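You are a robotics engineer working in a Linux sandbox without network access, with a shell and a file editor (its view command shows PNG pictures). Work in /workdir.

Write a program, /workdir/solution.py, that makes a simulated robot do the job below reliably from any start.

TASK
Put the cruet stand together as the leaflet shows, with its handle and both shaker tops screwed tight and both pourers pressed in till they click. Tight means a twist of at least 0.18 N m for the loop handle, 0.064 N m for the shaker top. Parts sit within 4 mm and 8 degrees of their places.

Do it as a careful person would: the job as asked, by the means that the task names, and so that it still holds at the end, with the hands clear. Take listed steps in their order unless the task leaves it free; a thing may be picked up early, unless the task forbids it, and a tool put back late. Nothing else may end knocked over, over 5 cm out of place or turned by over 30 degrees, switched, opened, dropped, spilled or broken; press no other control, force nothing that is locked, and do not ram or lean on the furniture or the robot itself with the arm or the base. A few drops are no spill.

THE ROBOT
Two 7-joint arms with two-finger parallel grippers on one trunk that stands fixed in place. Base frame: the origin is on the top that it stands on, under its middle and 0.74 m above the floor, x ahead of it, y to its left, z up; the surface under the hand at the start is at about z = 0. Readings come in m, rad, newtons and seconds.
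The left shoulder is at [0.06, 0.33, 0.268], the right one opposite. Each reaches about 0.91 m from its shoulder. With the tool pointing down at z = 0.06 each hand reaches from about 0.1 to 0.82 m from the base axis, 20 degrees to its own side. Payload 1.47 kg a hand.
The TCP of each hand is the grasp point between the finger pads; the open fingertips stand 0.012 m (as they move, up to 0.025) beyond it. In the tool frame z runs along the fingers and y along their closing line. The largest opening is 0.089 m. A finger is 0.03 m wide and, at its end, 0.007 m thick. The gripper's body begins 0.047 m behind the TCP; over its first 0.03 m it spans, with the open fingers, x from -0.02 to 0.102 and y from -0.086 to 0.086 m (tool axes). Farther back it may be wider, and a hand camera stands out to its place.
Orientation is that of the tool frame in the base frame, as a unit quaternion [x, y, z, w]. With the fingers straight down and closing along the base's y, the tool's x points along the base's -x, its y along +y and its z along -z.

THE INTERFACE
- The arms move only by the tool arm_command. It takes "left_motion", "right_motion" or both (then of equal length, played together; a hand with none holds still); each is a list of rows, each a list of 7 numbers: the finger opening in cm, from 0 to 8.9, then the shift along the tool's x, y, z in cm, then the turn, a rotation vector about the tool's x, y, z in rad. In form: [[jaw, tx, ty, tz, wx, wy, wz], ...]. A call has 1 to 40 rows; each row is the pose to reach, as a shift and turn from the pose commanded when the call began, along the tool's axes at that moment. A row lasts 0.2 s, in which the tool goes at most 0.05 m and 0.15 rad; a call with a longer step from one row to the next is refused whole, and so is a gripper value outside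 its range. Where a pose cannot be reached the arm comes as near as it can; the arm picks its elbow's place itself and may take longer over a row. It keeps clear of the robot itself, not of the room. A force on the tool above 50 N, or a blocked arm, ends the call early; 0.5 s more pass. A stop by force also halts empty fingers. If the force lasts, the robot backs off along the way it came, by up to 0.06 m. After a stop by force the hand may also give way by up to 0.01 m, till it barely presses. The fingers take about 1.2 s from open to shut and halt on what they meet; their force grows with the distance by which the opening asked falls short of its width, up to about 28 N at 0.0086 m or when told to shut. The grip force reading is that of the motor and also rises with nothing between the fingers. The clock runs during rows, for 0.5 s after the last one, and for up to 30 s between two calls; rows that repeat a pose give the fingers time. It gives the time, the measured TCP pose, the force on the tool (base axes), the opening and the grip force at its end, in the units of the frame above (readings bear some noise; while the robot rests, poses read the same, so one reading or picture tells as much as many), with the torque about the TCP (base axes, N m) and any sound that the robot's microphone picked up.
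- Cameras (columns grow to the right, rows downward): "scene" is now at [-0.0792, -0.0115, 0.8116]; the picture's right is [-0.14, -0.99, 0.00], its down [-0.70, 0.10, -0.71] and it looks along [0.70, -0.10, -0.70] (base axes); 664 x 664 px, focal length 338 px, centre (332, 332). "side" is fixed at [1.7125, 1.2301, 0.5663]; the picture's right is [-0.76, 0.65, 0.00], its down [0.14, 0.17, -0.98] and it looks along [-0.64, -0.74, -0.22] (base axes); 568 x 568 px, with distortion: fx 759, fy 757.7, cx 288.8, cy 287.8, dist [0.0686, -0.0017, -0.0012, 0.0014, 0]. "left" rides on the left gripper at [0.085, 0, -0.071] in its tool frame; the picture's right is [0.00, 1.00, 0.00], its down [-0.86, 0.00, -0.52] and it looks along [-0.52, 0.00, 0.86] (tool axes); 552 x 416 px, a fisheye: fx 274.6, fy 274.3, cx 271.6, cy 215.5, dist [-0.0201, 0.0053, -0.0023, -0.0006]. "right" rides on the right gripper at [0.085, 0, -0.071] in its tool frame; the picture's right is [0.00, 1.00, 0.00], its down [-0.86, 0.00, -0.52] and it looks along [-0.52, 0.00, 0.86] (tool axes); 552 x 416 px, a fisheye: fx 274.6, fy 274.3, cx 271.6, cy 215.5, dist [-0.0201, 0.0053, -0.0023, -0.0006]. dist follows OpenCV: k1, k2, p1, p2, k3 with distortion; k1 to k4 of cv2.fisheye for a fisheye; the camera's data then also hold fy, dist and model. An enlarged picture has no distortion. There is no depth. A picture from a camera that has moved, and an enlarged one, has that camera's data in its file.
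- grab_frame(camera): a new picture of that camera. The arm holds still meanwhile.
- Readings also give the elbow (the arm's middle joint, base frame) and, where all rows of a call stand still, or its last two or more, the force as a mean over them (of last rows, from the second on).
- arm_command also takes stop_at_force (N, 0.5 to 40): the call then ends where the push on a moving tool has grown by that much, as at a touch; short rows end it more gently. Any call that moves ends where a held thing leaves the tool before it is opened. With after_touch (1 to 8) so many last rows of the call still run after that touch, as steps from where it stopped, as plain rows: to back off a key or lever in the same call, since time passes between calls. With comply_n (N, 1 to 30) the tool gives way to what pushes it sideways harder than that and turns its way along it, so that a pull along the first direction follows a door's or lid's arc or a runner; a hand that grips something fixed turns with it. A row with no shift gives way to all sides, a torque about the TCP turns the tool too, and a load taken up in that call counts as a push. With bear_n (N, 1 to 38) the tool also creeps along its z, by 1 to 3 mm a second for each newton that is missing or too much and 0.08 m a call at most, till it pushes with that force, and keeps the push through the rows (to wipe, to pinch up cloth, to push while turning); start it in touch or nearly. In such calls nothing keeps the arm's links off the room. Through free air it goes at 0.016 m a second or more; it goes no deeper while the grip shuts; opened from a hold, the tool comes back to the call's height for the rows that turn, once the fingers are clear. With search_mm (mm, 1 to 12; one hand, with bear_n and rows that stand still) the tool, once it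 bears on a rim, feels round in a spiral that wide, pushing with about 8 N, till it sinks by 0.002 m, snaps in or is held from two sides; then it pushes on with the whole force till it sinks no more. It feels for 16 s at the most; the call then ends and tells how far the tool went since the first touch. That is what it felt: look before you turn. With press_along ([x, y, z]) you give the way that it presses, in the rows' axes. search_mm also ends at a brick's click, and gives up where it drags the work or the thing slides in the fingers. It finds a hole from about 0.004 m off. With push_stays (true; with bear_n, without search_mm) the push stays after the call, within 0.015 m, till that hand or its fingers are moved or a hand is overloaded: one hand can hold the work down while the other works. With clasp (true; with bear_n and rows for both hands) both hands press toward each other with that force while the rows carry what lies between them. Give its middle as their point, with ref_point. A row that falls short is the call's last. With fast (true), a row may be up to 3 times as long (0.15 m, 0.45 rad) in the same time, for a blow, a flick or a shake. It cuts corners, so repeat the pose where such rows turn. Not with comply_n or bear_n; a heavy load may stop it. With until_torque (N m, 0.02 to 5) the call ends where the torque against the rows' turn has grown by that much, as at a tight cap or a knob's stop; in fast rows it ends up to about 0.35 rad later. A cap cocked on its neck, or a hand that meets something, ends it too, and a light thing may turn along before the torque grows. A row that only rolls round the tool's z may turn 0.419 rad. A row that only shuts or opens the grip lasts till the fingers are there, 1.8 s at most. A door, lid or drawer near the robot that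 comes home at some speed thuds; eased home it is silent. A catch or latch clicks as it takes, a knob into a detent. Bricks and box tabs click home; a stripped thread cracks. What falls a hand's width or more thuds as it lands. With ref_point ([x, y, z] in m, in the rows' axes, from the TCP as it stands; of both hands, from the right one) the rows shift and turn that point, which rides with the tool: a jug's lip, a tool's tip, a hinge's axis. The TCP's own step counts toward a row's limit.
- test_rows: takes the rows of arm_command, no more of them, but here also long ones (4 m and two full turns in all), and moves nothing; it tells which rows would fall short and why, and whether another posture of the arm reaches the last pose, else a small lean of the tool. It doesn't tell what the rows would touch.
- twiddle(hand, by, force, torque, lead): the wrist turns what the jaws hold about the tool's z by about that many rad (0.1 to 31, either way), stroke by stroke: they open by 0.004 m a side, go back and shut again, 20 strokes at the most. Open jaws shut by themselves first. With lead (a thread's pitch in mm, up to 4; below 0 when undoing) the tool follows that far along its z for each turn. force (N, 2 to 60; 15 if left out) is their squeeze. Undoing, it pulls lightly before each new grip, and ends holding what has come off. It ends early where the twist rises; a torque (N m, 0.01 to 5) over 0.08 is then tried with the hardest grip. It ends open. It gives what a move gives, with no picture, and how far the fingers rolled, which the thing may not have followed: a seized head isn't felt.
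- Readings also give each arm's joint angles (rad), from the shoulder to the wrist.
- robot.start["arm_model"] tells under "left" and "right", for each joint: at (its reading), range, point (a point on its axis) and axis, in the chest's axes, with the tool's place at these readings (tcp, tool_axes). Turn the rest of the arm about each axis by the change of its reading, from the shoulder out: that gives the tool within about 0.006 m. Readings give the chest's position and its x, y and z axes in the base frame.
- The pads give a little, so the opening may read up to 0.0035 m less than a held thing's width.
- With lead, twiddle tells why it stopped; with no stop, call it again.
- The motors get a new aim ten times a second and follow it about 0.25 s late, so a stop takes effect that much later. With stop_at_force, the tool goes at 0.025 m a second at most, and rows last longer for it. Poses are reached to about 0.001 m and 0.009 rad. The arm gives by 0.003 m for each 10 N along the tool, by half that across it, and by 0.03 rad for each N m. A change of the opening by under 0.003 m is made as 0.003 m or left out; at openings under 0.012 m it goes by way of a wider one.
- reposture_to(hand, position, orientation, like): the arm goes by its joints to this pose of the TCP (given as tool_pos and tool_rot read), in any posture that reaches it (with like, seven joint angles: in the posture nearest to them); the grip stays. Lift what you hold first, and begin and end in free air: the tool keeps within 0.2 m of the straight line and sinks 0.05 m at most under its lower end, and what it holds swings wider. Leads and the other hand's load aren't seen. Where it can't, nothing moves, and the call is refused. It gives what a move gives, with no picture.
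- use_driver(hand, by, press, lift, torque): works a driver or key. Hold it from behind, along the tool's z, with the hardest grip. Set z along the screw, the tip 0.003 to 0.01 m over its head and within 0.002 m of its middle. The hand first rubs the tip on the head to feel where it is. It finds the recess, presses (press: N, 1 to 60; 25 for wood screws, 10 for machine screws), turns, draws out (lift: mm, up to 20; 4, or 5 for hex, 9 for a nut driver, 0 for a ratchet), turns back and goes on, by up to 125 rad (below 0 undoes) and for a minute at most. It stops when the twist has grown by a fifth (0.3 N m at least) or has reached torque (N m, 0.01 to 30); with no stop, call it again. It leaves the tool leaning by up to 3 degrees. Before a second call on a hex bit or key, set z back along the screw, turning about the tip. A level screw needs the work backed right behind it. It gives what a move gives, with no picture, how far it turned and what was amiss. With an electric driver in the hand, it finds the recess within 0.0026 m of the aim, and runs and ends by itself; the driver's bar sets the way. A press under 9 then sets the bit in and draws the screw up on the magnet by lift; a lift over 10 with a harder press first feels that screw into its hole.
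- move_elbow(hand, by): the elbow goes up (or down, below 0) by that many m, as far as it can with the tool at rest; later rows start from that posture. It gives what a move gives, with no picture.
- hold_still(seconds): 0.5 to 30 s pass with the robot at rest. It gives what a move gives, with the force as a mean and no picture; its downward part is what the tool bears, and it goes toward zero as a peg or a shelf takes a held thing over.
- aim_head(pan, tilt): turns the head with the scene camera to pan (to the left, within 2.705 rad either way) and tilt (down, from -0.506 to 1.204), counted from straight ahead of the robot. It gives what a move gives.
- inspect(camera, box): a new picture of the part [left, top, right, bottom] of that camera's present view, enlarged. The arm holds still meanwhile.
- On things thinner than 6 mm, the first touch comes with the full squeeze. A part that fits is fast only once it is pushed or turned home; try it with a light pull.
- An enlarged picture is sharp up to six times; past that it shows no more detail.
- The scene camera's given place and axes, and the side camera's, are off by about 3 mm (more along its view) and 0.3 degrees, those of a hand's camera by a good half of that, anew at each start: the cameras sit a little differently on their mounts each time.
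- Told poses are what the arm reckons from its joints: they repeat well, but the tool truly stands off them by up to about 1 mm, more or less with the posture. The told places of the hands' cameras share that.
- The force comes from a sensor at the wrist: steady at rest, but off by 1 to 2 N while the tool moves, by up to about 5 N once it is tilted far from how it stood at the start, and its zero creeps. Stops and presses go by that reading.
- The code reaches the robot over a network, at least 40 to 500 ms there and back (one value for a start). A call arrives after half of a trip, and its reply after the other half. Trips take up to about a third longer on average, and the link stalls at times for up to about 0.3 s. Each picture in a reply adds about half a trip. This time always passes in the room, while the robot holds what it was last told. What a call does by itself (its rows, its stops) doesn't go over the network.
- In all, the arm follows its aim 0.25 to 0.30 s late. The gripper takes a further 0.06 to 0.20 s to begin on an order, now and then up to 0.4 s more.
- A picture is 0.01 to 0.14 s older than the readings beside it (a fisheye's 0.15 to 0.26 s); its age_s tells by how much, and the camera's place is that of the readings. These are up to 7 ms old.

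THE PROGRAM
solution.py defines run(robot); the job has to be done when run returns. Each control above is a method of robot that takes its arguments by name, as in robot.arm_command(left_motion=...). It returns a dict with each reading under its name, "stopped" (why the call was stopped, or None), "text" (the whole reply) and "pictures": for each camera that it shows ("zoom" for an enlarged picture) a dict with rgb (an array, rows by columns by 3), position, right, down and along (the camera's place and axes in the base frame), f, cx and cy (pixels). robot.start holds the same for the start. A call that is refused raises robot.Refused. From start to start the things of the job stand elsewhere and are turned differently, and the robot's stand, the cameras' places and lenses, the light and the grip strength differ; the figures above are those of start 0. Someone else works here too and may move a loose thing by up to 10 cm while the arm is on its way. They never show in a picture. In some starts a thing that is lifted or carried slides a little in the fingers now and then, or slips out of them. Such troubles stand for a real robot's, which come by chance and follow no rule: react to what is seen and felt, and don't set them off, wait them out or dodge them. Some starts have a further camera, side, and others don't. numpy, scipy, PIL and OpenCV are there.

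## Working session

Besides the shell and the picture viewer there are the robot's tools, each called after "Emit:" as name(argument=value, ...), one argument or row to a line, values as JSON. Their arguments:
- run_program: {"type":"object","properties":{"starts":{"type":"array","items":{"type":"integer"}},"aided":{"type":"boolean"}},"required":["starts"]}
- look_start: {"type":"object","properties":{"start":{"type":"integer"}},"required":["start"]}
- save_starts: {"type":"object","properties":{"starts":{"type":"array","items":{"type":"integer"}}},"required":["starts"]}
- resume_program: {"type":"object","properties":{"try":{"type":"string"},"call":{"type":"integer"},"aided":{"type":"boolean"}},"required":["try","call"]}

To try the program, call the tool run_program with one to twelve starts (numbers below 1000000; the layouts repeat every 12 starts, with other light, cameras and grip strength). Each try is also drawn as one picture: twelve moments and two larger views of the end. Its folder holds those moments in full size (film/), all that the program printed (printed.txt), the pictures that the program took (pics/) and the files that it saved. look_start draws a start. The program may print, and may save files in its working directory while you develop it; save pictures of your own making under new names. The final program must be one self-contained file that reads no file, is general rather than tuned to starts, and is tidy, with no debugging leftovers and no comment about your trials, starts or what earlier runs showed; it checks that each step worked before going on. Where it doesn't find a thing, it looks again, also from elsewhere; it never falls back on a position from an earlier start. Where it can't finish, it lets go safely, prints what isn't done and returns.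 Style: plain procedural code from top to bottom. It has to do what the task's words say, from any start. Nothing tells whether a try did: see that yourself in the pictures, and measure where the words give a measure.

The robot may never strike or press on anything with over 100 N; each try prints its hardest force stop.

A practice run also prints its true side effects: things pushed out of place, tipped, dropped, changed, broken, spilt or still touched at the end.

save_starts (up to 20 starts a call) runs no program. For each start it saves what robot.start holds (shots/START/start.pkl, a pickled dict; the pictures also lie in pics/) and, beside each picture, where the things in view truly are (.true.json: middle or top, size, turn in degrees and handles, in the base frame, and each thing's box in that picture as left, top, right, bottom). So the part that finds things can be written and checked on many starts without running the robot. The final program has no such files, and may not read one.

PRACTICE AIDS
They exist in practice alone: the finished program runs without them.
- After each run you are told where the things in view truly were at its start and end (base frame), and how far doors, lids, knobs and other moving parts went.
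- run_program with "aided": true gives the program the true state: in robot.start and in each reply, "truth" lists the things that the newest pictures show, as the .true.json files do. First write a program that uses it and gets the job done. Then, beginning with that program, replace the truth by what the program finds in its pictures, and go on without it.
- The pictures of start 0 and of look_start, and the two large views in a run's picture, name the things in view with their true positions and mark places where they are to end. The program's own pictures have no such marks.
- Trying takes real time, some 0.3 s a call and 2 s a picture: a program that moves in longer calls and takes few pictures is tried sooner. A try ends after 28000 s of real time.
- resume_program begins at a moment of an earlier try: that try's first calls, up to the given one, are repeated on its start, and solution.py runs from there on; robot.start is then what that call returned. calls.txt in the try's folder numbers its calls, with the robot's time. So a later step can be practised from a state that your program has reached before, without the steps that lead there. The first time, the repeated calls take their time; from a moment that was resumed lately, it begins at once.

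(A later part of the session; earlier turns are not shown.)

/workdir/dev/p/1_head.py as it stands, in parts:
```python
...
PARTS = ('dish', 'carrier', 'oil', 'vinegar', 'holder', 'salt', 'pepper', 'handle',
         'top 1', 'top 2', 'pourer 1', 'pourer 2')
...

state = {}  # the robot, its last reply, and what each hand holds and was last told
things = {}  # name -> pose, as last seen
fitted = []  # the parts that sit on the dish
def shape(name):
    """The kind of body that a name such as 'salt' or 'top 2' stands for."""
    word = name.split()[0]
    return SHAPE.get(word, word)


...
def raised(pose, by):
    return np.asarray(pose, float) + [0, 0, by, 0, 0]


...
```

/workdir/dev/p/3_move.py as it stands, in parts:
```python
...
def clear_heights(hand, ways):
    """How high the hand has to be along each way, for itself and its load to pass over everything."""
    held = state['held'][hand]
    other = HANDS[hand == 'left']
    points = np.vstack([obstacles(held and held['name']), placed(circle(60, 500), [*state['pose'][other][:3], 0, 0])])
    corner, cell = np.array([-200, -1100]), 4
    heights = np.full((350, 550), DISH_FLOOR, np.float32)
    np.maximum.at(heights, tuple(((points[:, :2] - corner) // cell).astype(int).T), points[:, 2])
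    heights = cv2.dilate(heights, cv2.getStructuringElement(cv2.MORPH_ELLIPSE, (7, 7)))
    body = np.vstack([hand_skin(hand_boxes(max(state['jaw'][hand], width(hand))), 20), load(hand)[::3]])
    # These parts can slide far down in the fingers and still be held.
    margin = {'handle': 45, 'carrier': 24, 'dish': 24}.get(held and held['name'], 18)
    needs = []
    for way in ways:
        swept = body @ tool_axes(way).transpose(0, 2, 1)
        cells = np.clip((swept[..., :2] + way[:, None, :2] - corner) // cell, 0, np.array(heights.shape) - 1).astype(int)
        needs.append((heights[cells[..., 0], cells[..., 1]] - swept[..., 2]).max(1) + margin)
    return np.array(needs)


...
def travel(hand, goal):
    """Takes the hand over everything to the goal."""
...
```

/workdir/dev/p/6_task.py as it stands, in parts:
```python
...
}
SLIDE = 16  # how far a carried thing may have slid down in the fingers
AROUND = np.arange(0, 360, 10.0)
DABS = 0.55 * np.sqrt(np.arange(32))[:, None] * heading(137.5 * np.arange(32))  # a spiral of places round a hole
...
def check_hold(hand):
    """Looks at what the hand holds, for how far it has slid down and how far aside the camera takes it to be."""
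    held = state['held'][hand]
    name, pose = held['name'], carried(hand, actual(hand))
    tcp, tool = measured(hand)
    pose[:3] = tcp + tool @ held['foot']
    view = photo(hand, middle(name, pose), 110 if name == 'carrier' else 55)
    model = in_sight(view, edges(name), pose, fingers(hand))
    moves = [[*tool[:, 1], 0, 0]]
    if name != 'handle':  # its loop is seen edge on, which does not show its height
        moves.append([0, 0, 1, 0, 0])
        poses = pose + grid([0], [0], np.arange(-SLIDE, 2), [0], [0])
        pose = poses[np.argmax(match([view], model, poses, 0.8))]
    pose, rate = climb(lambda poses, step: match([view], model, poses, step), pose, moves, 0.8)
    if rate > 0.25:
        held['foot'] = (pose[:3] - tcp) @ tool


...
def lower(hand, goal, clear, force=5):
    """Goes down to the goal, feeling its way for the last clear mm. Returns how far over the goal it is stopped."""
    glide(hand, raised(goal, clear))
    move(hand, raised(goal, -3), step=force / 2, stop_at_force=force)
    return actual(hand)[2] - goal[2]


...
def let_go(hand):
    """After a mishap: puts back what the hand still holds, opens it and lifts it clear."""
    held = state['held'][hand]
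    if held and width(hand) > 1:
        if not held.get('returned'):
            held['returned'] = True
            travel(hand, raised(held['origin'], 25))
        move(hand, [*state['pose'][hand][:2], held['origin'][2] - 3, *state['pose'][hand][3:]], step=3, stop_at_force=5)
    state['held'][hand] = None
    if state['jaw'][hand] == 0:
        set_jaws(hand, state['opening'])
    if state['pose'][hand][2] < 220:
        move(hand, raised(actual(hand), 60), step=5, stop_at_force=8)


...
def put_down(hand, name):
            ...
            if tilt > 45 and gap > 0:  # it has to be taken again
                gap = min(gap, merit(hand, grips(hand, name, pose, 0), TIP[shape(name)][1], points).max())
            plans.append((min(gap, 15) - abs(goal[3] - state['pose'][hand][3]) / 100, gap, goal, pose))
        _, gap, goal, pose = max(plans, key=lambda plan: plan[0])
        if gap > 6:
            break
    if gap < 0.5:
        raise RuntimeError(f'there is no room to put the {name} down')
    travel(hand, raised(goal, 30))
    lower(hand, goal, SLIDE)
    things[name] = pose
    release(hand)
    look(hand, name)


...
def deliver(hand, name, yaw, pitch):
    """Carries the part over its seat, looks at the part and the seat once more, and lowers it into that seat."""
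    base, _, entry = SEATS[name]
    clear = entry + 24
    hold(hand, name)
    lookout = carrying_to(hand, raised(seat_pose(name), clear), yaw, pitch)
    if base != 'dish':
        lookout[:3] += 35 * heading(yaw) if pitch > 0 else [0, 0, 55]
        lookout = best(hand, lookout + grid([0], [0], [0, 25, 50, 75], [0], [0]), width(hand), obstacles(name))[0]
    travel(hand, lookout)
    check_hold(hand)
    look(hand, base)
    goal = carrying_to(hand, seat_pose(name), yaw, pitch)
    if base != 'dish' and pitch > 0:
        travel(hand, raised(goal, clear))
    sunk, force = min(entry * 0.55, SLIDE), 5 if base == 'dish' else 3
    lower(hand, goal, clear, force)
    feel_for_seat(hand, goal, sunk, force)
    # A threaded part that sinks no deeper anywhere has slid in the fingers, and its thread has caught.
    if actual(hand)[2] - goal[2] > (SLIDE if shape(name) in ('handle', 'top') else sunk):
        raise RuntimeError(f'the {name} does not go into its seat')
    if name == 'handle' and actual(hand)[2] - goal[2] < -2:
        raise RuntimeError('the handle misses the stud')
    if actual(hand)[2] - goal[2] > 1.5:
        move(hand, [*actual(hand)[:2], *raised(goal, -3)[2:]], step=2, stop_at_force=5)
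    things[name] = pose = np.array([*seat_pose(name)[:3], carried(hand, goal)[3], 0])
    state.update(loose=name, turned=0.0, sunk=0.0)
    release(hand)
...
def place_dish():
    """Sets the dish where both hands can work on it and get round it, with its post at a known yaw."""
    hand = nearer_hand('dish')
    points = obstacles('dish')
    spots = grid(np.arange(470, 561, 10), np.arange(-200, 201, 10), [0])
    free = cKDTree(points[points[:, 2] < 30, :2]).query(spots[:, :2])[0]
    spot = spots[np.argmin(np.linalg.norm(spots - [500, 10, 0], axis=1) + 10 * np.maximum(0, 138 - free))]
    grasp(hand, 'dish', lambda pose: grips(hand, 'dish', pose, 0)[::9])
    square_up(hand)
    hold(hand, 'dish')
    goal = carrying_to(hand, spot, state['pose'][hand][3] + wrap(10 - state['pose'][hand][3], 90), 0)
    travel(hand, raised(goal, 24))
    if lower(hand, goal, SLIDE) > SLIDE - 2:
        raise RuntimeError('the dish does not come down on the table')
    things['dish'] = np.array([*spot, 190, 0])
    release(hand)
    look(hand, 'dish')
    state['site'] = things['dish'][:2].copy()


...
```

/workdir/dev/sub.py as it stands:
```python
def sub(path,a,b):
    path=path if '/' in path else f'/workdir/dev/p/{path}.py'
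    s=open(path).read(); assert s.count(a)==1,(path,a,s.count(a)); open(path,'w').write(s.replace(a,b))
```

```bash
cd /workdir; cat dev/p/8_dev.py dev/p/9_exp.py dev/p/9_drop.py dev/brief.sh dev/trays.py dev/sub.py; ls runs | tail -20; df -h /workdir
```

```text
# ---- development logger
import sys, re, pickle, time, traceback
NAMES={'cruet stand dish':'dish','ring carrier':'carrier','oil cruet':'oil','vinegar cruet':'vinegar','salt shaker':'salt','pepper shaker':'pepper','toothpick holder':'holder','loop handle':'handle','pourer':'pourer','shaker top':'top'}
DEV=dict(n=0,calls=0,truth=[],pic=None,views=[])
def LOG(*a):
    with open('log.txt','a') as f: print(*a,file=f)
def R1(p): return np.round(np.array(p,float),1).tolist()
def true_poses(truth):
    out=[]
    for t in truth:
        n=NAMES.get(t['name'])
        if not n: continue
        c=np.array(t['centre'])*1000; L=t['size'][2]*1000
        p=np.array([*(c-turn(t['yaw'],t['tilt'])@[0,0,L/2]),t['yaw'],t['tilt']])
        if t['tilt']<10: p=np.array([c[0],c[1],t['foot_top_z'][0]*1000,t['yaw'],t['tilt']])
        if n=='handle' and t['tilt']<10: p[3]+=90
        if n=='carrier': p[:3]+=turn(t['yaw'],0)@[0,8.55,0]
        out.append((n,p,c))
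    return out
def versus(name,pose,truth):
    k=name.split()[0]; lying=pose[4]>45; half={'pourer':27,'top':9,'salt':30.5,'pepper':30.5,'holder':34,'handle':48,'oil':55,'vinegar':55}.get(k,0)
    c=pose[:3]+turn(pose[3],pose[4])[:,2]*half*lying
    cand=[((c-(cc if lying else p[:3])),p) for n,p,cc in true_poses(truth) if n==k]
    if not cand: return ''
    d,p=min(cand,key=lambda a:np.linalg.norm(a[0])); return f'ERR {R1(d)} true yaw {p[3]:.0f} tilt {p[4]:.0f}'
def pack(pic): return {k:(cv2.imencode('.png',v)[1] if k=='rgb' else v) for k,v in pic.items()}
def stash(tag,**more):
    DEV['n']+=1
    pickle.dump(dict(things={k:v.copy() for k,v in things.items()},fitted=list(fitted),state={k:v for k,v in state.items() if k not in('robot','reply')},
        reply={k:v for k,v in state['reply'].items() if k!='pictures'},calls=DEV['calls'],**more),open(f'{tag}{DEV["n"]:03d}.pkl','wb'))
    return DEV['n']
_call=call
def call(control,**args):
    r=_call(control,**args); DEV['calls']+=1
    if control=='inspect':
        DEV['truth']=r.get('truth',[]); DEV['pic']=r['pictures']['zoom']; DEV['views']=DEV['views'][-23:]+[dict(pic=DEV['pic'],truth=DEV['truth'],hand=args['camera'])]
    if control in('arm_command','reposture_to'):
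        h=args.get('hand') or ('left' if 'left_motion' in args else 'right')
        extra=[l for l in r['text'].split('\n') if not re.match(r'(time|left|right|chest|head|truth)',l)]
        extra=[re.sub(r'; the commanded pose.*','',e).replace('the force on the tool changed by as much as was asked','TOUCH').replace('the torque grew by the amount asked','TORQUE') for e in extra]
        f=sys._getframe(1); names=[]
        while f and len(names)<3:
            if f.f_code.co_name not in('send','move','glide'): names.append(f.f_code.co_name)
            f=f.f_back
        p=actual(h); p[3]=wrap(p[3])
        LOG(f"#{DEV['calls']} {r['time']:.0f} {'<'.join(names[:2])} {h[0]} {R1(p)} F{r[h+'_ft_force']} T{r[h+'_ft_torque'][2]} w{r[h+'_gripper_width']*1000:.1f}",np.round(r[h+'_joint angles'],2).tolist(),*[e[:400] for e in extra])
    return r
_locate=locate
def locate(view,name,pose,cover):
    pose,rate=_locate(view,name,pose,cover)
    n=stash('k',pic=pack(DEV['pic']),name=name,truth=DEV['truth'],eye=view['eye'],axes=view['axes'],found=(pose,rate),cover=cover.astype(np.float16))
    LOG(f'   LOOK k{n:03d} {name} {R1(pose)} rate {rate:.2f} moved {np.linalg.norm(pose[:2]-things[name][:2]):.1f}',versus(name,pose,DEV['truth']))
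    return pose,rate
_check_hold=check_hold
def check_hold(hand):
    held=state['held'][hand]; before=held['foot'].copy(); _check_hold(hand); view=DEV['view']; pose,rate=DEV['climb']; name=held['name']; tcp,tool=measured(hand)
    n=stash('k',pic=pack(DEV['pic']),name=name,truth=DEV['truth'],eye=view['eye'],axes=view['axes'],found=(pose,rate),cover=fingers(hand).astype(np.float16))
    LOG(f'   INHAND k{n:03d} {name} shift',R1((pose[:3]-tcp-tool@before)@turn(actual(hand)[3],0)),f'rate {rate:.2f}',versus(name,pose,DEV['truth']))
_climb=climb
def climb(*a,**k):
    DEV['climb']=_climb(*a,**k); return DEV['climb']
_photo=photo
def photo(hand,place,size):
    view=_photo(hand,place,size); DEV['views'][-1].update(eye=view['eye'],axes=view['axes']); DEV['view']=view; return view
_identify=identify
def identify(views):
    t=time.process_time(); n=stash('s',views=[dict(v,pic=pack(v['pic'])) for v in DEV['views']]); missing=_identify(views)
    truth=[t_ for v in DEV['views'] for t_ in v['truth']]
    LOG(f'   SURVEY s{n:03d} missing {missing} {time.process_time()-t:.0f} s')
    for k,p in things.items(): LOG('      ',k,R1(p),versus(k,p,truth))
    return missing
_search=search
def search(views,name):
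    pose,rate=_search(views,name); LOG(f'      search {name} {rate:.2f}'); return pose,rate
_best=best
def best(hand,poses,opening,points):
    p,g=_best(hand,poses,opening,points)
    if sys._getframe(1).f_code.co_name=='grasp': LOG('   GRASP',hand,R1(p),'gap',round(g,1),'opening',opening)
    return p,g
_lower=lower
def lower(hand,goal,clear,force=5):
    s=_lower(hand,goal,clear,force); LOG('   LOWER short',round(s,1),'aside',R1((actual(hand)-goal)[:3]@turn(goal[3],0))[:2]); return s
_feel=feel_for_seat
def feel_for_seat(hand,goal,sunk,force):
    c=DEV['calls']; _feel(hand,goal,sunk,force)
    if DEV['calls']>c: LOG('   FEEL calls',DEV['calls']-c,R1((actual(hand)-goal)[:3]@turn(goal[3],0)))
_attempt=attempt
def attempt(step,*args):
    n=stash('a'); LOG(f'== STEP {step.__name__} {args} a{n:03d} after call {DEV["calls"]}'); ok=_attempt(step,*args)
    if step.__name__=='calibrate': LOG('   CAL',R1(state['lens'][args[0]]['eye']))
    return ok
_print=print
def print(*a,**k):
    _print(*a,**k)
    if 'file' not in k: LOG('!!',*a)

# ---- practice: the handle slides in the fingers at its first lift
_hold=hold
def hold(hand,name):
    if name!='handle' or DEV.get('slid'): return _hold(hand,name)
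    DEV['slid']=by=[10,20,20,28][int(abs(state['robot'].start['left_tool_pos'][0]*1e4))%4]
    grip=state['pose'][hand].copy(); set_jaws(hand,14); glide(hand,raised(grip,by),10); set_jaws(hand,0); _hold(hand,name)
    state['held'][hand]['foot'][2]-=by; state['held'][hand]['origin']=grip; print('SLID by',by)
del STEPS[5:]


# ---- drop experiment
DROP=dict(done=set(),rng=None,parts=('handle','holder','pepper','salt','top 1','top 2','oil','vinegar','pourer 1','pourer 2'),chance=0.5,low=0.3)
_travel=travel
def travel(hand,goal):
    held=state['held'][hand]
    if DROP['rng'] is None: DROP['rng']=np.random.default_rng(int(abs(state['robot'].start['left_tool_pos'][1]*1e5)+state['robot'].start['pictures']['left']['rgb'].sum()))
    if held and sys._getframe(1).f_code.co_name=='deliver' and held['name'] in DROP['parts'] and held['name'] not in DROP['done']:
        DROP['done'].add(held['name'])
        if DROP['rng'].random()<DROP['chance']:
            set_elbow(hand,goal); way,_=plan_way(hand,np.asarray(goal,float)); share=DROP['rng'].uniform(DROP['low'],1); n=max(5,int(share*(len(way)-1)))
            glide(hand,way[:n],25); LOG('   DROP',held['name'],round(share,2),R1(carried(hand,actual(hand))))
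            state['jaw'][hand]=state['opening']; state['held'][hand]=None; move(hand,way[n:n+4],25)
            state['fallen']={held['name']:way[n-1][:2]+DROP['rng'].normal(0,8,2)}
            raise RuntimeError(f'the {held["name"]} was dropped')
    return _travel(hand,goal)
#!/bin/bash
# usage: brief.sh RUN [pattern]
grep -v '^#' /workdir/runs/$1/log.txt | grep -v '^       [a-z]' | sed -e 's/\.0\b//g' -e 's/, /,/g' -e 's/ true yaw/ y/' -e 's/ tilt 0$//' -e 's/^ *//' -e 's/ opening [0-9]*//' | cut -c1-150
import pickle,glob,sys,re,numpy as np
runs=[r for p in sys.argv[1:] for r in sorted(glob.glob(f'/workdir/runs/{p}'))]
n=0
for run in runs:
    last={}; prev=None
    fs=sorted(glob.glob(run+'/[sk][0-9]*.pkl'),key=lambda f:f[-7:])
    n+=bool(fs)
    for f in fs:
        try: k=pickle.load(open(f,'rb'))
        except Exception: continue
        T=k.get('truth') or [t for v in k.get('views',[]) for t in v['truth']]
        for t in T:
            if 'tray' in t['name'] or 'leaflet' in t['name'] or 'shirt' in t['name']:
                c=np.array(t['centre'][:2])*1000
                if t['name'] in last and np.linalg.norm(c-last[t['name']][0])>3:
                    print(run.split('/')[-1],t['name'],'moved',np.round(c-last[t['name']][0]),'between',last[t['name']][1],'and',(k['calls'],k.get('name')),'fitted',len(k['fitted']))
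                last[t['name']]=(c,(k['calls'],k.get('name')))
print(n,'runs')
def sub(path,a,b):
    path=path if '/' in path else f'/workdir/dev/p/{path}.py'
    s=open(path).read(); assert s.count(a)==1,(path,a,s.count(a)); open(path,'w').write(s.replace(a,b))
052_start108
052_start109
052_start110
052_start111
052_start112
053_start101
054_start101
055_start113
055_start114
055_start115
055_start116
055_start117
055_start118
055_start119
055_start120
056_start103
056_start108
056_start109
056_start118
056_start119
Filesystem      Size  Used Avail Use% Mounted on
/dev/vda        252G  9.8G   72G  13% /
```

```bash
cd /workdir; for r in 056_start108 056_start109 056_start118 056_start119 056_start103; do echo "=== $r"; cat runs/$r/printed.txt | head -20; done; grep -n "STEP fit_handle" runs/056_start119/log.txt
```

```text
=== 056_start108
SLID by 20
Mishap: the handle does not go into its seat.
Mishap: the fingers did not get hold of the handle.
Mishap: the fingers did not get hold of the handle.
Mishap: the fingers did not get hold of the handle.
Mishap: the fingers did not get hold of the handle.
Mishap: the fingers did not get hold of the handle.
Mishap: the fingers did not get hold of the handle.
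Mishap: there is no room to take the handle.
Mishap: there is no room to take the handle.
Mishap: there is no room to take the handle.
Mishap: there is no room to take the handle.
Mishap: there is no room to take the handle.
Not done: screwing on the handle.
=== 056_start109
SLID by 20
Mishap: the handle does not go into its seat.
The cruet stand is together.
=== 056_start118
Mishap: the dish has slipped down in the fingers.
SLID by 20
Mishap: the handle does not go into its seat.
The cruet stand is together.
=== 056_start119
SLID by 28
Mishap: the handle does not go into its seat.
The cruet stand is together.
=== 056_start103
SLID by 10
The cruet stand is together.
128:== STEP fit_handle () a020 after call 109
```

```bash
cd /workdir; awk '/STEP fit_handle/{f=1} f' runs/056_start109/log.txt | cut -c1-210 | grep -v '^       [a-z]' | head -60
```

```text
== STEP fit_handle () a020 after call 89
   GRASP right [534.2, -254.0, 80.0, -82.5, 0.0] gap 36.8 opening 40
#90 172 travel<grasp r [534.2, -254.2, 139.5, -172.3, -0.2] F[-0.5, -0.3, 0.1] T0.0 w39.7 [0.46, 0.15, -0.32, 2.13, 0.07, 0.87, -0.02]
   LOOK k021 handle [533.6, -254.6, 4.0, 10.9, 0.0] rate 0.47 moved 0.9 ERR [0.6, -0.6, 0.0] true yaw 189 tilt 0
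#92 173 grasp<insert r [533.9, -255.1, 134.9, -169.2, -0.1] F[-0.5, -0.6, 0.1] T0.0 w39.7 [0.46, 0.16, -0.31, 2.14, 0.07, 0.85, -0.08]
   LOOK k022 handle [533.8, -253.8, 4.0, 6.0, 0.0] rate 0.59 moved 0.9 ERR [0.8, 0.2, 0.0] true yaw 189 tilt 0
#94 177 grasp<insert r [533.6, -253.6, 114.3, -84.1, -0.2] F[-0.1, -1.0, 0.2] T0.01 w39.7 [0.4, 0.19, -0.25, 2.16, 0.06, 0.79, -1.56]
#95 179 grasp<insert r [533.6, -253.3, 79.9, -84.2, -0.2] F[-0.3, -0.5, 0.5] T0.01 w39.7 [0.39, 0.26, -0.23, 2.19, 0.09, 0.7, -1.58]
#96 181 set_jaws<grasp r [533.5, -253.3, 79.9, -84.2, -0.2] F[-0.7, -0.4, 0.3] T0.01 w8.0 [0.39, 0.26, -0.23, 2.19, 0.09, 0.7, -1.58]
#97 182 set_jaws<hold r [533.4, -253.3, 79.8, -84.2, -0.2] F[-0.3, -0.3, 0.6] T0.01 w13.4 [0.39, 0.26, -0.23, 2.19, 0.09, 0.7, -1.58]
#98 184 hold<deliver r [534.2, -253.8, 100.0, -84.2, -0.2] F[-0.4, -0.8, 0.3] T0.0 w13.4 [0.39, 0.22, -0.24, 2.17, 0.07, 0.76, -1.56]
#99 186 set_jaws<hold r [534.2, -253.8, 99.8, -84.2, -0.2] F[-0.5, -0.9, 0.2] T0.0 w7.7 [0.39, 0.22, -0.24, 2.17, 0.07, 0.76, -1.56]
!! SLID by 20
#100 188 travel<deliver r [533.8, -253.7, 136.5, -84.2, -0.2] F[-0.3, -0.4, -0.9] T0.0 w7.7 [0.39, 0.15, -0.24, 2.14, 0.04, 0.85, -1.54]
#101 193 travel<deliver r [498.8, 100.2, 188.0, -150.0, 0.1] F[-0.2, -0.4, -1.1] T0.01 w7.7 [0.84, 0.52, -0.09, 1.44, 0.05, 1.17, 0.22]
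   INHAND k023 handle shift [-0.0, -1.4, -0.0] rate 0.51 ERR [0.6, 1.5, 20.2] true yaw 120 tilt 1
   LOOK k024 dish [499.8, 100.1, 0.0, -169.7, 0.0] rate 0.53 moved 0.2 ERR [-0.2, -0.9, 0.0] true yaw -171 tilt 0
#104 194 lower<lower r [499.7, 98.8, 187.5, -150.0, 0.1] F[-0.4, -0.4, -0.5] T0.01 w7.7 [0.84, 0.52, -0.09, 1.44, 0.05, 1.17, 0.22]
#105 197 lower<lower r [500.2, 100.2, 173.5, -150.0, 0.1] F[0.9, 2.0, 0.1] T-0.01 w7.7 [0.84, 0.54, -0.09, 1.46, 0.05, 1.14, 0.22] stopped in row 9 (right hand): TOUCH
   LOWER short 19.7 aside [-0.8, -1.3]
#106 199 feel_for_seat<feel_for_seat r [500.3, 97.5, 176.9, -150.0, 0.0] F[-1.7, -0.7, -0.3] T0.01 w7.7 [0.84, 0.53, -0.09, 1.46, 0.05, 1.15, 0.22]
#107 200 feel_for_seat<feel_for_seat r [500.4, 97.1, 173.7, -150.0, 0.0] F[-0.8, -0.6, 0.3] T0.01 w7.7 [0.84, 0.54, -0.09, 1.47, 0.05, 1.14, 0.22] stopped in row 4 (right hand): TOUCH
#108 202 feel_for_seat<feel_for_seat r [499.9, 98.6, 176.5, -149.5, -0.1] F[0.1, -1.9, -0.7] T0.01 w7.7 [0.84, 0.54, -0.09, 1.46, 0.04, 1.15, 0.22]
#109 203 feel_for_seat<feel_for_seat r [499.6, 99.1, 173.8, -150.0, 0.0] F[-0.4, -1.1, 0.7] T0.0 w7.7 [0.84, 0.54, -0.08, 1.47, 0.05, 1.14, 0.22] stopped in row 4 (right hand): TOUCH
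#110 204 feel_for_seat<feel_for_seat r [500.5, 98.4, 176.9, -150.0, 0.1] F[-0.5, -0.4, -1.2] T0.0 w7.7 [0.83, 0.53, -0.08, 1.46, 0.05, 1.15, 0.22]
#111 206 feel_for_seat<feel_for_seat r [500.6, 98.7, 173.8, -149.5, 0.1] F[-0.3, -0.4, 0.3] T0.01 w7.7 [0.83, 0.54, -0.08, 1.47, 0.05, 1.14, 0.21] stopped in row 4 (right hand): TOUCH
#112 207 feel_for_seat<feel_for_seat r [500.2, 99.1, 176.4, -150.0, -0.2] F[-0.6, -0.7, -1.1] T0.01 w7.7 [0.84, 0.54, -0.08, 1.45, 0.04, 1.16, 0.22]
#113 208 feel_for_seat<feel_for_seat r [500.5, 99.3, 173.8, -150.0, -0.2] F[-0.6, -0.5, 0.4] T0.01 w7.7 [0.83, 0.54, -0.08, 1.46, 0.04, 1.15, 0.22] stopped in row 4 (right hand): TOUCH
#114 210 feel_for_seat<feel_for_seat r [499.4, 98.4, 177.1, -150.0, 0.2] F[0.5, -0.8, -1.2] T0.01 w7.7 [0.83, 0.53, -0.08, 1.47, 0.05, 1.14, 0.22]
#115 212 feel_for_seat<feel_for_seat r [499.2, 98.9, 173.6, -150.0, 0.1] F[0.0, -0.5, 0.5] T0.01 w7.7 [0.83, 0.53, -0.08, 1.47, 0.05, 1.13, 0.22] stopped in row 5 (right hand): TOUCH
#116 213 feel_for_seat<feel_for_seat r [500.7, 98.2, 176.8, -150.0, -0.2] F[-1.6, 0.1, -1.0] T0.0 w7.7 [0.83, 0.54, -0.08, 1.45, 0.04, 1.16, 0.22]
#117 214 feel_for_seat<feel_for_seat r [501.0, 97.5, 174.0, -150.0, -0.1] F[-0.7, -0.2, 0.5] T0.0 w7.7 [0.83, 0.54, -0.08, 1.46, 0.04, 1.14, 0.22] stopped in row 4 (right hand): TOUCH
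#118 216 feel_for_seat<feel_for_seat r [499.9, 99.2, 176.7, -149.7, 0.1] F[0.6, -1.6, -1.7] T0.01 w7.7 [0.83, 0.54, -0.08, 1.46, 0.04, 1.15, 0.22]
#119 217 feel_for_seat<feel_for_seat r [499.5, 100.6, 173.8, -149.7, 0.1] F[0.0, -1.3, 0.5] T0.01 w8.0 [0.83, 0.54, -0.08, 1.46, 0.04, 1.14, 0.22] stopped in row 3 (right hand): TOUCH
#120 219 feel_for_seat<feel_for_seat r [499.9, 97.7, 177.2, -149.7, 0.3] F[-0.7, 0.7, -1.0] T0.0 w7.7 [0.83, 0.52, -0.07, 1.48, 0.04, 1.14, 0.22]
#121 220 feel_for_seat<feel_for_seat r [500.4, 96.7, 173.6, -150.3, -0.1] F[-0.6, -0.4, 0.7] T0.01 w7.7 [0.83, 0.53, -0.08, 1.47, 0.04, 1.14, 0.22] stopped in row 4 (right hand): TOUCH
#122 222 feel_for_seat<feel_for_seat r [500.4, 98.9, 176.3, -149.7, -0.4] F[-1.6, -2.1, -1.6] T0.0 w7.7 [0.83, 0.55, -0.08, 1.44, 0.04, 1.16, 0.23]
#123 223 feel_for_seat<feel_for_seat r [500.8, 100.0, 173.9, -149.7, -0.3] F[-1.3, -1.3, -0.4] T0.01 w7.7 [0.83, 0.55, -0.07, 1.45, 0.04, 1.15, 0.22] stopped in row 4 (right hand): TOUCH
#124 225 feel_for_seat<feel_for_seat r [499.2, 98.5, 177.1, -149.9, 0.4] F[-0.1, -0.3, -1.0] T0.01 w7.7 [0.83, 0.53, -0.07, 1.47, 0.04, 1.14, 0.22]
#125 226 feel_for_seat<feel_for_seat r [499.4, 99.0, 173.7, -149.9, 0.4] F[-0.8, -0.6, 0.5] T0.01 w7.7 [0.83, 0.53, -0.07, 1.48, 0.04, 1.13, 0.22] stopped in row 4 (right hand): TOUCH
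#126 228 feel_for_seat<feel_for_seat r [500.4, 97.6, 177.1, -149.8, -0.1] F[0.3, 1.2, -1.0] T0.0 w7.7 [0.82, 0.53, -0.07, 1.46, 0.04, 1.15, 0.22]
#127 229 feel_for_seat<feel_for_seat r [500.9, 97.3, 173.8, -149.9, -0.3] F[-0.6, -0.4, 0.9] T0.01 w7.7 [0.82, 0.54, -0.07, 1.46, 0.04, 1.15, 0.22] stopped in row 4 (right hand): TOUCH
#128 231 feel_for_seat<feel_for_seat r [500.0, 99.6, 176.3, -149.9, 0.1] F[-1.0, -2.7, -1.5] T0.01 w7.7 [0.83, 0.54, -0.07, 1.46, 0.04, 1.15, 0.23]
#129 232 feel_for_seat<feel_for_seat r [500.2, 101.0, 174.0, -149.9, 0.0] F[-1.2, -1.1, 0.0] T0.0 w8.0 [0.83, 0.54, -0.07, 1.46, 0.04, 1.14, 0.23] stopped in row 4 (right hand): TOUCH
#130 234 feel_for_seat<feel_for_seat r [499.4, 98.2, 178.0, -149.9, 0.5] F[1.0, 1.1, -1.2] T0.0 w7.7 [0.82, 0.52, -0.07, 1.48, 0.04, 1.13, 0.22]
#131 235 feel_for_seat<feel_for_seat r [499.5, 97.3, 173.7, -149.9, 0.3] F[0.5, 0.1, 0.8] T0.0 w7.7 [0.82, 0.53, -0.07, 1.48, 0.04, 1.13, 0.22] stopped in row 3 (right hand): TOUCH
#132 237 feel_for_seat<feel_for_seat r [500.9, 97.7, 176.6, -149.9, -0.4] F[-1.0, -0.5, -1.1] T0.0 w7.7 [0.82, 0.54, -0.06, 1.45, 0.04, 1.16, 0.22]
#133 238 feel_for_seat<feel_for_seat r [501.5, 98.1, 174.1, -149.9, -0.4] F[-1.5, -0.4, 0.2] T0.01 w7.7 [0.82, 0.55, -0.06, 1.45, 0.04, 1.15, 0.22] stopped in row 4 (right hand): TOUCH
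#134 240 feel_for_seat<feel_for_seat r [499.6, 99.6, 176.7, -149.9, 0.2] F[0.7, -1.9, -0.2] T0.01 w7.7 [0.82, 0.53, -0.06, 1.46, 0.04, 1.14, 0.23]
#135 241 feel_for_seat<feel_for_seat r [499.3, 100.9, 174.0, -149.9, 0.1] F[-0.4, -1.4, 0.7] T0.01 w8.0 [0.82, 0.54, -0.06, 1.46, 0.04, 1.14, 0.23] stopped in row 3 (right hand): TOUCH
#136 243 feel_for_seat<feel_for_seat r [499.8, 97.1, 177.7, -149.9, 0.3] F[-0.4, 1.2, -0.3] T0.0 w7.7 [0.82, 0.52, -0.06, 1.48, 0.04, 1.14, 0.22]
#137 244 feel_for_seat<feel_for_seat r [500.5, 96.8, 173.7, -149.9, 0.1] F[-0.3, 0.1, 0.5] T0.01 w7.7 [0.82, 0.53, -0.06, 1.48, 0.04, 1.13, 0.22] stopped in row 4 (right hand): TOUCH
#138 246 feel_for_seat<feel_for_seat r [501.0, 99.3, 176.0, -149.9, -0.6] F[-1.9, -2.7, -1.5] T0.01 w7.7 [0.82, 0.55, -0.06, 1.44, 0.03, 1.17, 0.23]
#139 247 feel_for_seat<feel_for_seat r [501.1, 100.0, 174.2, -149.9, -0.4] F[-1.1, -1.6, -0.3] T0.01 w7.7 [0.82, 0.55, -0.06, 1.45, 0.04, 1.15, 0.23] stopped in row 4 (right hand): TOUCH
#140 249 feel_for_seat<feel_for_seat r [499.1, 99.2, 177.3, -150.0, 0.6] F[1.3, 0.0, -0.8] T0.0 w7.7 [0.82, 0.52, -0.06, 1.48, 0.03, 1.13, 0.24]
#141 250 feel_for_seat<feel_for_seat r [498.8, 99.1, 173.8, -149.9, 0.3] F[0.1, -0.4, 1.0] T0.01 w7.7 [0.82, 0.53, -0.06, 1.48, 0.03, 1.13, 0.23] stopped in row 4 (right hand): TOUCH
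#142 252 feel_for_seat<feel_for_seat r [500.2, 96.8, 176.1, -149.9, 0.1] F[-1.4, 0.7, -1.4] T0.0 w7.7 [0.81, 0.53, -0.06, 1.47, 0.04, 1.14, 0.22]
#143 253 feel_for_seat<feel_for_seat r [501.9, 97.1, 176.7, -149.9, -0.4] F[-3.2, 0.0, -1.7] T0.0 w7.7 [0.81, 0.54, -0.06, 1.44, 0.04, 1.16, 0.22]
#144 254 feel_for_seat<feel_for_seat r [502.3, 96.8, 174.2, -150.0, -0.3] F[-1.4, -0.1, 0.3] T0.0 w8.0 [0.81, 0.54, -0.06, 1.45, 0.03, 1.15, 0.22] stopped in row 4 (right hand): TOUCH
#145 256 feel_for_seat<feel_for_seat r [500.7, 100.7, 177.1, -150.0, -0.2] F[-0.1, -2.4, -0.6] T0.01 w7.7 [0.82, 0.54, -0.06, 1.44, 0.03, 1.16, 0.23]
```

```bash
cd /workdir; cp -r dev/p dev/old11; python3 - <<'E'
exec(open('/workdir/dev/sub.py').read())
sub('1_head', '''
state = {}''', '''# How far a thing can slide down in the fingers and still be held.
SLIDE = {**dict.fromkeys(PARTS, 16), 'dish': 22, 'carrier': 22, 'handle': 40}

state = {}''')
sub('3_move', '''    # These parts can slide far down in the fingers and still be held.
    margin = {'handle': 45, 'carrier': 24, 'dish': 24}.get(held and held['name'], 18)
''', '''    margin = SLIDE[held['name']] + 3 if held else 18
''')
sub('6_task', '''SLIDE = 16  # how far a carried thing may have slid down in the fingers
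''', '')
sub('6_task', "np.arange(-SLIDE, 2)", "np.arange(-SLIDE[name], 2)")
sub('6_task', "travel(hand, raised(held['origin'], 25))", "travel(hand, raised(held['origin'], SLIDE[held['name']] + 14))")
sub('6_task', '''    travel(hand, raised(goal, 30))
    lower(hand, goal, SLIDE)
''', '''    travel(hand, raised(goal, SLIDE[name] + 14))
    lower(hand, goal, SLIDE[name])
''')
sub('6_task', "clear = entry + 24", "clear = entry + SLIDE[name] + 8")
sub('6_task', "min(entry * 0.55, SLIDE), 5", "min(entry * 0.55, 16), 5")
sub('6_task', "(SLIDE if shape(name) in ('handle', 'top') else sunk)", "(SLIDE[name] if shape(name) in ('handle', 'top') else sunk)")
sub('6_task', '''    travel(hand, raised(goal, 24))
    if lower(hand, goal, SLIDE) > SLIDE - 2:''', '''    travel(hand, raised(goal, SLIDE['dish'] + 4))
    if lower(hand, goal, SLIDE['dish']) > SLIDE['dish'] - 2:''')
E
grep -n SLIDE dev/p/*.py; sed -n 245,262p runs/056_start109/log.txt | cut -c1-260
```

```text
dev/p/1_head.py:39:SLIDE = {**dict.fromkeys(PARTS, 16), 'dish': 22, 'carrier': 22, 'handle': 40}
dev/p/3_move.py:105:    margin = SLIDE[held['name']] + 3 if held else 18
dev/p/6_task.py:113:        poses = pose + grid([0], [0], np.arange(-SLIDE[name], 2), [0], [0])
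dev/p/6_task.py:145:            travel(hand, raised(held['origin'], SLIDE[held['name']] + 14))
dev/p/6_task.py:193:    travel(hand, raised(goal, SLIDE[name] + 14))
dev/p/6_task.py:194:    lower(hand, goal, SLIDE[name])
dev/p/6_task.py:324:    clear = entry + SLIDE[name] + 8
dev/p/6_task.py:340:    if actual(hand)[2] - goal[2] > (SLIDE[name] if shape(name) in ('handle', 'top') else sunk):
dev/p/6_task.py:403:    travel(hand, raised(goal, SLIDE['dish'] + 4))
dev/p/6_task.py:404:    if lower(hand, goal, SLIDE['dish']) > SLIDE['dish'] - 2:
#224 375 set_elbow<travel r [469.8, -480.5, 339.3, -179.9, 14.9] F[-0.5, -0.3, -0.1] T0.01 w0.0 [0.27, -0.41, -0.56, 2.13, -0.16, 1.11, -0.22]
#225 378 travel<grasp r [539.8, -229.4, 110.7, -168.9, 0.0] F[-0.3, -0.2, 0.3] T0.01 w0.0 [0.5, 0.23, -0.3, 2.12, 0.1, 0.8, -0.06]
   LOOK k026 handle [557.3, -253.2, 14.5, 100.1, 93.0] rate 0.63 moved 4.4 ERR [0.9, -1.0, -0.0] true yaw -168 tilt 95
#227 380 grasp<roll_clear r [544.2, -232.0, 102.0, -168.9, 0.0] F[-0.4, -0.2, 0.2] T0.01 w0.0 [0.49, 0.26, -0.3, 2.12, 0.11, 0.78, -0.08]
   LOOK k027 handle [556.9, -253.2, 14.5, 99.8, 93.0] rate 0.68 moved 0.4 ERR [0.7, -0.9, -0.0] true yaw -168 tilt 95
#229 381 grasp<roll_clear r [544.0, -231.0, 82.0, -168.7, -0.1] F[-0.7, -0.1, 0.5] T0.0 w0.0 [0.54, 0.31, -0.35, 2.13, 0.15, 0.74, -0.1]
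#230 384 grasp<roll_clear r [544.0, -231.5, 46.9, -168.7, -0.1] F[-0.3, -0.3, 0.2] T0.01 w0.0 [0.52, 0.38, -0.32, 2.14, 0.19, 0.65, -0.13]
#231 385 set_jaws<grasp r [544.1, -231.4, 47.2, -168.7, -0.1] F[-0.2, -0.3, 0.2] T0.01 w0.0 [0.52, 0.38, -0.32, 2.14, 0.19, 0.65, -0.13]
#232 386 push<roll_clear r [544.9, -231.5, 44.1, -168.7, -0.0] F[-0.5, -0.3, 2.4] T0.01 w0.0 [0.52, 0.39, -0.32, 2.14, 0.19, 0.64, -0.13]
#233 387 push<roll_clear r [547.1, -231.1, 43.8, -168.8, 0.6] F[0.5, -0.4, 7.3] T0.02 w0.0 [0.52, 0.39, -0.32, 2.14, 0.2, 0.63, -0.13]
#234 389 roll_clear<take_lying r [563.4, -227.9, 43.8, -168.8, 0.2] F[-0.1, -0.3, 1.1] T0.0 w0.0 [0.5, 0.44, -0.31, 2.06, 0.21, 0.66, -0.14] stops so far: 1, the hardest at 50 N stopped in row 7 (right hand): the force on the tool passed its limit at 50 N (the
#235 390 set_jaws<release r [563.5, -227.9, 43.8, -168.8, 0.2] F[-0.2, -0.4, 0.5] T0.01 w0.0 [0.5, 0.44, -0.31, 2.06, 0.21, 0.66, -0.14] stops so far: 1, the hardest at 50 N
#236 392 release<roll_clear r [563.3, -227.9, 104.3, -168.8, 0.2] F[-0.7, -0.2, 0.1] T0.0 w0.0 [0.52, 0.32, -0.34, 2.04, 0.14, 0.81, -0.09] stops so far: 1, the hardest at 50 N
   LOOK k028 handle [571.3, -247.4, 14.5, 100.7, 93.0] rate 0.73 moved 3.9 ERR [0.4, 1.7, -0.0] true yaw -168 tilt 95
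   GRASP right [566.8, -223.8, 33.5, -79.3, 0.0] gap 3.5 opening 26
#238 394 set_elbow<travel r [563.1, -227.9, 259.6, -168.8, 0.2] F[-0.2, -0.1, 0.0] T0.01 w25.9 [0.52, 0.13, -0.34, 1.8, 0.04, 1.21, -0.03] stops so far: 1, the hardest at 50 N
#239 395 set_elbow<travel r [563.0, -227.9, 259.5, -168.8, 0.2] F[-0.1, -0.3, -0.1] T0.0 w25.9 [0.52, 0.13, -0.34, 1.8, 0.04, 1.22, -0.03] stops so far: 1, the hardest at 50 N
#240 399 travel<grasp r [566.7, -223.4, 93.2, -79.3, -0.1] F[-0.5, -0.5, 0.3] T0.0 w25.9 [0.28, 0.33, -0.08, 2.03, 0.03, 0.78, -1.57] stops so far: 1, the hardest at 50 N
```

```bash
cd /workdir; bash dev/brief.sh 056_start108 | awk '/STEP fit_handle/{f=1} f' | cut -c1-140 | head -70; ls runs/056_start108 | head -30
```

```text
== STEP fit_handle () a020 after call 99
GRASP right [569.2,-582.2,80,-281.6,0] gap 22.7
LOOK k021 handle [568.5,-580.5,4,165.4,0] rate 0.53 moved 1.9 ERR [0.5,0.5,0] y 168
LOOK k022 handle [568.6,-580.5,4,165.2,0] rate 0.48 moved 0.1 ERR [0.6,0.5,0] y 168
!! SLID by 20
INHAND k023 handle shift [-0,-1.9,-0] rate 0.61 ERR [-1.4,1.8,19.6] y -60
LOOK k024 dish [499.3,-100,0,-170.3,0] rate 0.58 moved 0.3 ERR [0.3,-0,0] y -170
LOWER short 19.9 aside [-0.2,-2.2]
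FEEL calls 72 [-0.4,3.3,20.3]
!! Mishap: the handle does not go into its seat.
search handle 0.84
SURVEY s025 missing [] 9 s
GRASP right [545.7,-622.9,50.3,-218.2,0] gap 8.5
LOOK k026 handle [543.2,-593.5,25.8,233.1,111.4] rate 0.75 moved 11.3 ERR [-7.7,0.8,-11.7] y 143 tilt 112
LOOK k027 handle [542.8,-591.4,25.8,234.9,111.4] rate 0.73 moved 2.2 ERR [-6.9,2.1,-11.7] y 143 tilt 112
LOOK k028 handle [527.4,-571.9,3.6,234.4,82.9] rate 0.63 moved 8.4 ERR [-6.3,3.4,-7.5] y -44 tilt 83
GRASP right [520.5,-581.6,25.3,-125.6,0] gap 6.7
LOOK k029 handle [536.2,-584.5,0.1,226.9,78.8] rate 0.61 moved 15.4 ERR [-2,-4.8,-7.5] y -44 tilt 83
LOOK k030 handle [534.1,-582.8,-0.5,228.2,78] rate 0.70 moved 2.7 ERR [-3.2,-3.8,-7.5] y -44 tilt 83
!! Mishap: the fingers did not get hold of the handle.
SURVEY s031 missing [] 2 s
GRASP right [490.3,-629.7,41.2,-131.1,0] gap 3.1
LOOK k032 handle [534.3,-583.3,2.2,227.4,83.2] rate 0.74 moved 2.9 ERR [-3.9,-4.4,-9.2] y -44 tilt 83
LOOK k033 handle [534.8,-582.5,1.2,227.4,82.1] rate 0.77 moved 0.9 ERR [-3.4,-3.5,-9.2] y -44 tilt 83
!! Mishap: the fingers did not get hold of the handle.
SURVEY s034 missing [] 2 s
GRASP right [525.4,-604.5,41.9,-219.2,0] gap 0.7
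LOOK k035 handle [533.5,-578.6,3.4,224.6,84.8] rate 0.76 moved 1.5 ERR [-6.5,1.8,-9.2] y -44 tilt 83
LOOK k036 handle [533.1,-578.3,2.1,225.8,83.2] rate 0.76 moved 0.6 ERR [-6.2,1.5,-9.2] y -44 tilt 83
!! Mishap: the fingers did not get hold of the handle.
search handle 0.81
SURVEY s037 missing [] 11 s
GRASP right [528.7,-583.8,44.2,-310.9,0] gap 6.2
LOOK k038 handle [531.8,-581.9,46.2,228.9,116.6] rate 0.67 moved 8.5 ERR [-2.4,-0.2,7.7] y -45 tilt 83
LOOK k039 handle [527,-587.6,54.3,228.8,127.5] rate 0.66 moved 7.4 ERR [-4.1,-2.2,8.1] y -45 tilt 83
!! Mishap: the fingers did not get hold of the handle.
search handle 0.83
SURVEY s040 missing [] 11 s
GRASP right [493.6,-612.7,81.3,-139.1,0] gap 30.4
LOOK k041 handle [543.6,-569.4,22.5,229.7,66.4] rate 0.40 moved 14.9 ERR [9.2,11,24.7] y -45 tilt 83
LOOK k042 handle [545,-569.4,42.9,225.6,93] rate 0.42 moved 1.4 ERR [5.4,10.4,23.4] y -45 tilt 83
!! Mishap: the fingers did not get hold of the handle.
search handle 0.81
SURVEY s043 missing [] 12 s
GRASP right [525.4,-604,42.3,-218.6,0] gap 0.6
LOOK k044 handle [534.5,-579.4,3.3,224.1,84.4] rate 0.75 moved 1.2 ERR [-5.8,1.4,-9] y -45 tilt 83
LOOK k045 handle [534.5,-579,2.7,224.2,83.6] rate 0.77 moved 0.4 ERR [-5.7,1.8,-9] y -45 tilt 83
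!! Mishap: the fingers did not get hold of the handle.
search handle 0.80
SURVEY s046 missing [] 11 s
GRASP right [446.7,-612.1,43.9,-130.9,0] gap 2
LOOK k047 handle [435.4,-591.5,5.2,318.9,86.6] rate 0.58 moved 2 ERR [-35.5,-10,-9] y -45 tilt 83
LOOK k048 handle [437.5,-588.7,8.6,315.9,90.8] rate 0.62 moved 3.5 ERR [-35,-9.1,-9] y -45 tilt 83
LOOK k049 handle [446.6,-580.9,6.7,303.8,88.5] rate 0.48 moved 6.3 ERR [-33.7,-7.8,-9] y -45 tilt 83
GRASP right [452.5,-605.8,41.4,-146.3,0] gap 0
LOOK k050 handle [443.7,-573.6,8,309.2,90] rate 0.71 moved 7.9 ERR [-33,2.2,-9] y -45 tilt 83
!! Mishap: there is no room to take the handle.
SURVEY s051 missing [] 2 s
GRASP right [451.5,-604.1,41.7,-140.1,0] gap 0
LOOK k052 handle [442.6,-575.4,3.3,310.9,84.4] rate 0.75 moved 4.6 ERR [-33.1,1.5,-9] y -45 tilt 83
!! Mishap: there is no room to take the handle.
SURVEY s053 missing [] 2 s
GRASP right [451.8,-604,42.1,-140.6,0] gap 0.3
LOOK k054 handle [445.8,-572.8,4.2,307.7,85.5] rate 0.70 moved 7.3 ERR [-31.9,2.4,-9] y -45 tilt 83
!! Mishap: there is no room to take the handle.
SURVEY s055 missing [] 2 s
GRASP right [451.3,-604.9,42.6,-139.7,0] gap 0.7
LOOK k056 handle [436.7,-590.7,10.2,316.3,92.6] rate 0.57 moved 11.5 ERR [-35.6,-10.8,-9] y -45 tilt 83
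LOOK k057 handle [433,-589.5,-1.5,321,78.8] rate 0.54 moved 3.9 ERR [-37.4,-6.2,-9.1] y -45 tilt 83
LOOK k058 handle [439.9,-585,7.2,315,89.2] rate 0.50 moved 9.9 ERR [-38.2,-9.9,-9.2] y -45 tilt 83
a001.pkl
a006.pkl
a010.pkl
a014.pkl
a020.pkl
calls.txt
film
film.png
k003.pkl
k004.pkl
k005.pkl
k007.pkl
k008.pkl
k009.pkl
k011.pkl
k012.pkl
k013.pkl
k015.pkl
k016.pkl
k017.pkl
k018.pkl
k019.pkl
k021.pkl
k022.pkl
k023.pkl
k024.pkl
k026.pkl
k027.pkl
k028.pkl
k029.pkl
```

```bash
cd /workdir; cat dev/dv.py; ls runs | awk -F_ '{print $1}' | uniq -c | tr '\n' ' '; grep -l "DROP" runs/*/log.txt | wc -l; ls runs/056_start108/pics | head -5
```

```text
import os
os.environ.setdefault('PARTS','1_head 2_arm 3_move 4_see 5_find 6_task')
exec(open('/workdir/dev/vis.py').read())
src=open('/workdir/dev/p/8_dev.py').read()
exec(src[src.index('def R1'):src.index('def pack')])
def unpack(pic):
    pic=dict(pic); pic['rgb']=cv2.imdecode(pic['rgb'],1); return pic
def restore(path):
    k=pickle.load(open(glob.glob(path)[0],'rb')); things.clear(); things.update(k['things']); fitted[:]=k['fitted']; state.clear(); state.update(k['state']); state['fallen']=state.get('fallen') if isinstance(state.get('fallen'),dict) else {}; state['reply']=k['reply']
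    for h in HANDS: state['lens'][h]['gains']=white_balance(cv2.imread(os.path.dirname(glob.glob(path)[0])+f'/pics/000_{h}.png')[...,::-1])
    return k
def sviews(k):
    V=[prepare(unpack(v['pic']),state['lens'][v['hand']]['gains']) for v in k['views']]
    for v,s in zip(V,k['views']):
        v.update({a:s[a] for a in('eye','axes') if a in s})
        L=state['lens'][s['hand']]; tool=v['axes']@L['axes'].T; tcp=v['eye']-tool@L['eye']
        if 'eye' in s: blank([v],hand_skin(hand_boxes(width(s['hand'])+4)[:2],6)@tool.T+tcp)
    return V,[t for v in k['views'] for t in v['truth']]
def kview(k):
    v=prepare(unpack(k['pic'])); v.update({a:k[a] for a in('eye','axes') if a in k}); return v
def bestviews(V,p,n=2):
    ok=[v for v in V if all(20<a<v['rgb'].shape[0]-20 for a in project(v,np.array(p[:3],float)))]
    return sorted(ok,key=lambda v:np.linalg.norm(v['eye']-p[:3]))[:n]
def show(run,ns,size=330,cols=3,margin=1.9):
    ims=[]
    for n in ns:
        k=restore(f'/workdir/runs/{run}/k{n:03d}.pkl'); v=kview(k); p,r=k['found']
        m=in_sight(v,edges(k['name']),p,k['cover'].astype(float))
        ims.append(label(draw(v,[(m,p)],size,margin=margin,gain=1.1),f"k{n} {k['name']} {r:.2f}"))
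    sheet(ims,cols)
      1 002       1 003       1 004      12 005       1 006       1 007       1 008       1 009       1 010       1 011       1 012       1 013       1 014       1 015       1 016       1 017       1 018      12 019       1 020       1 021       1 022       1 023       1 024       1 025      12 026       6 027       6 028       4 029       1 030       1 031       3 032       1 033       9 034       2 035       1 036       8 037       4 038       3 039       8 040       8 044       8 045       7 046       8 047       8 048       1 049       1 050       1 051       8 052       1 053       1 054       8 055       5 056 22
000_left.json
000_left.png
000_right.json
000_right.png
000_scene.json
```

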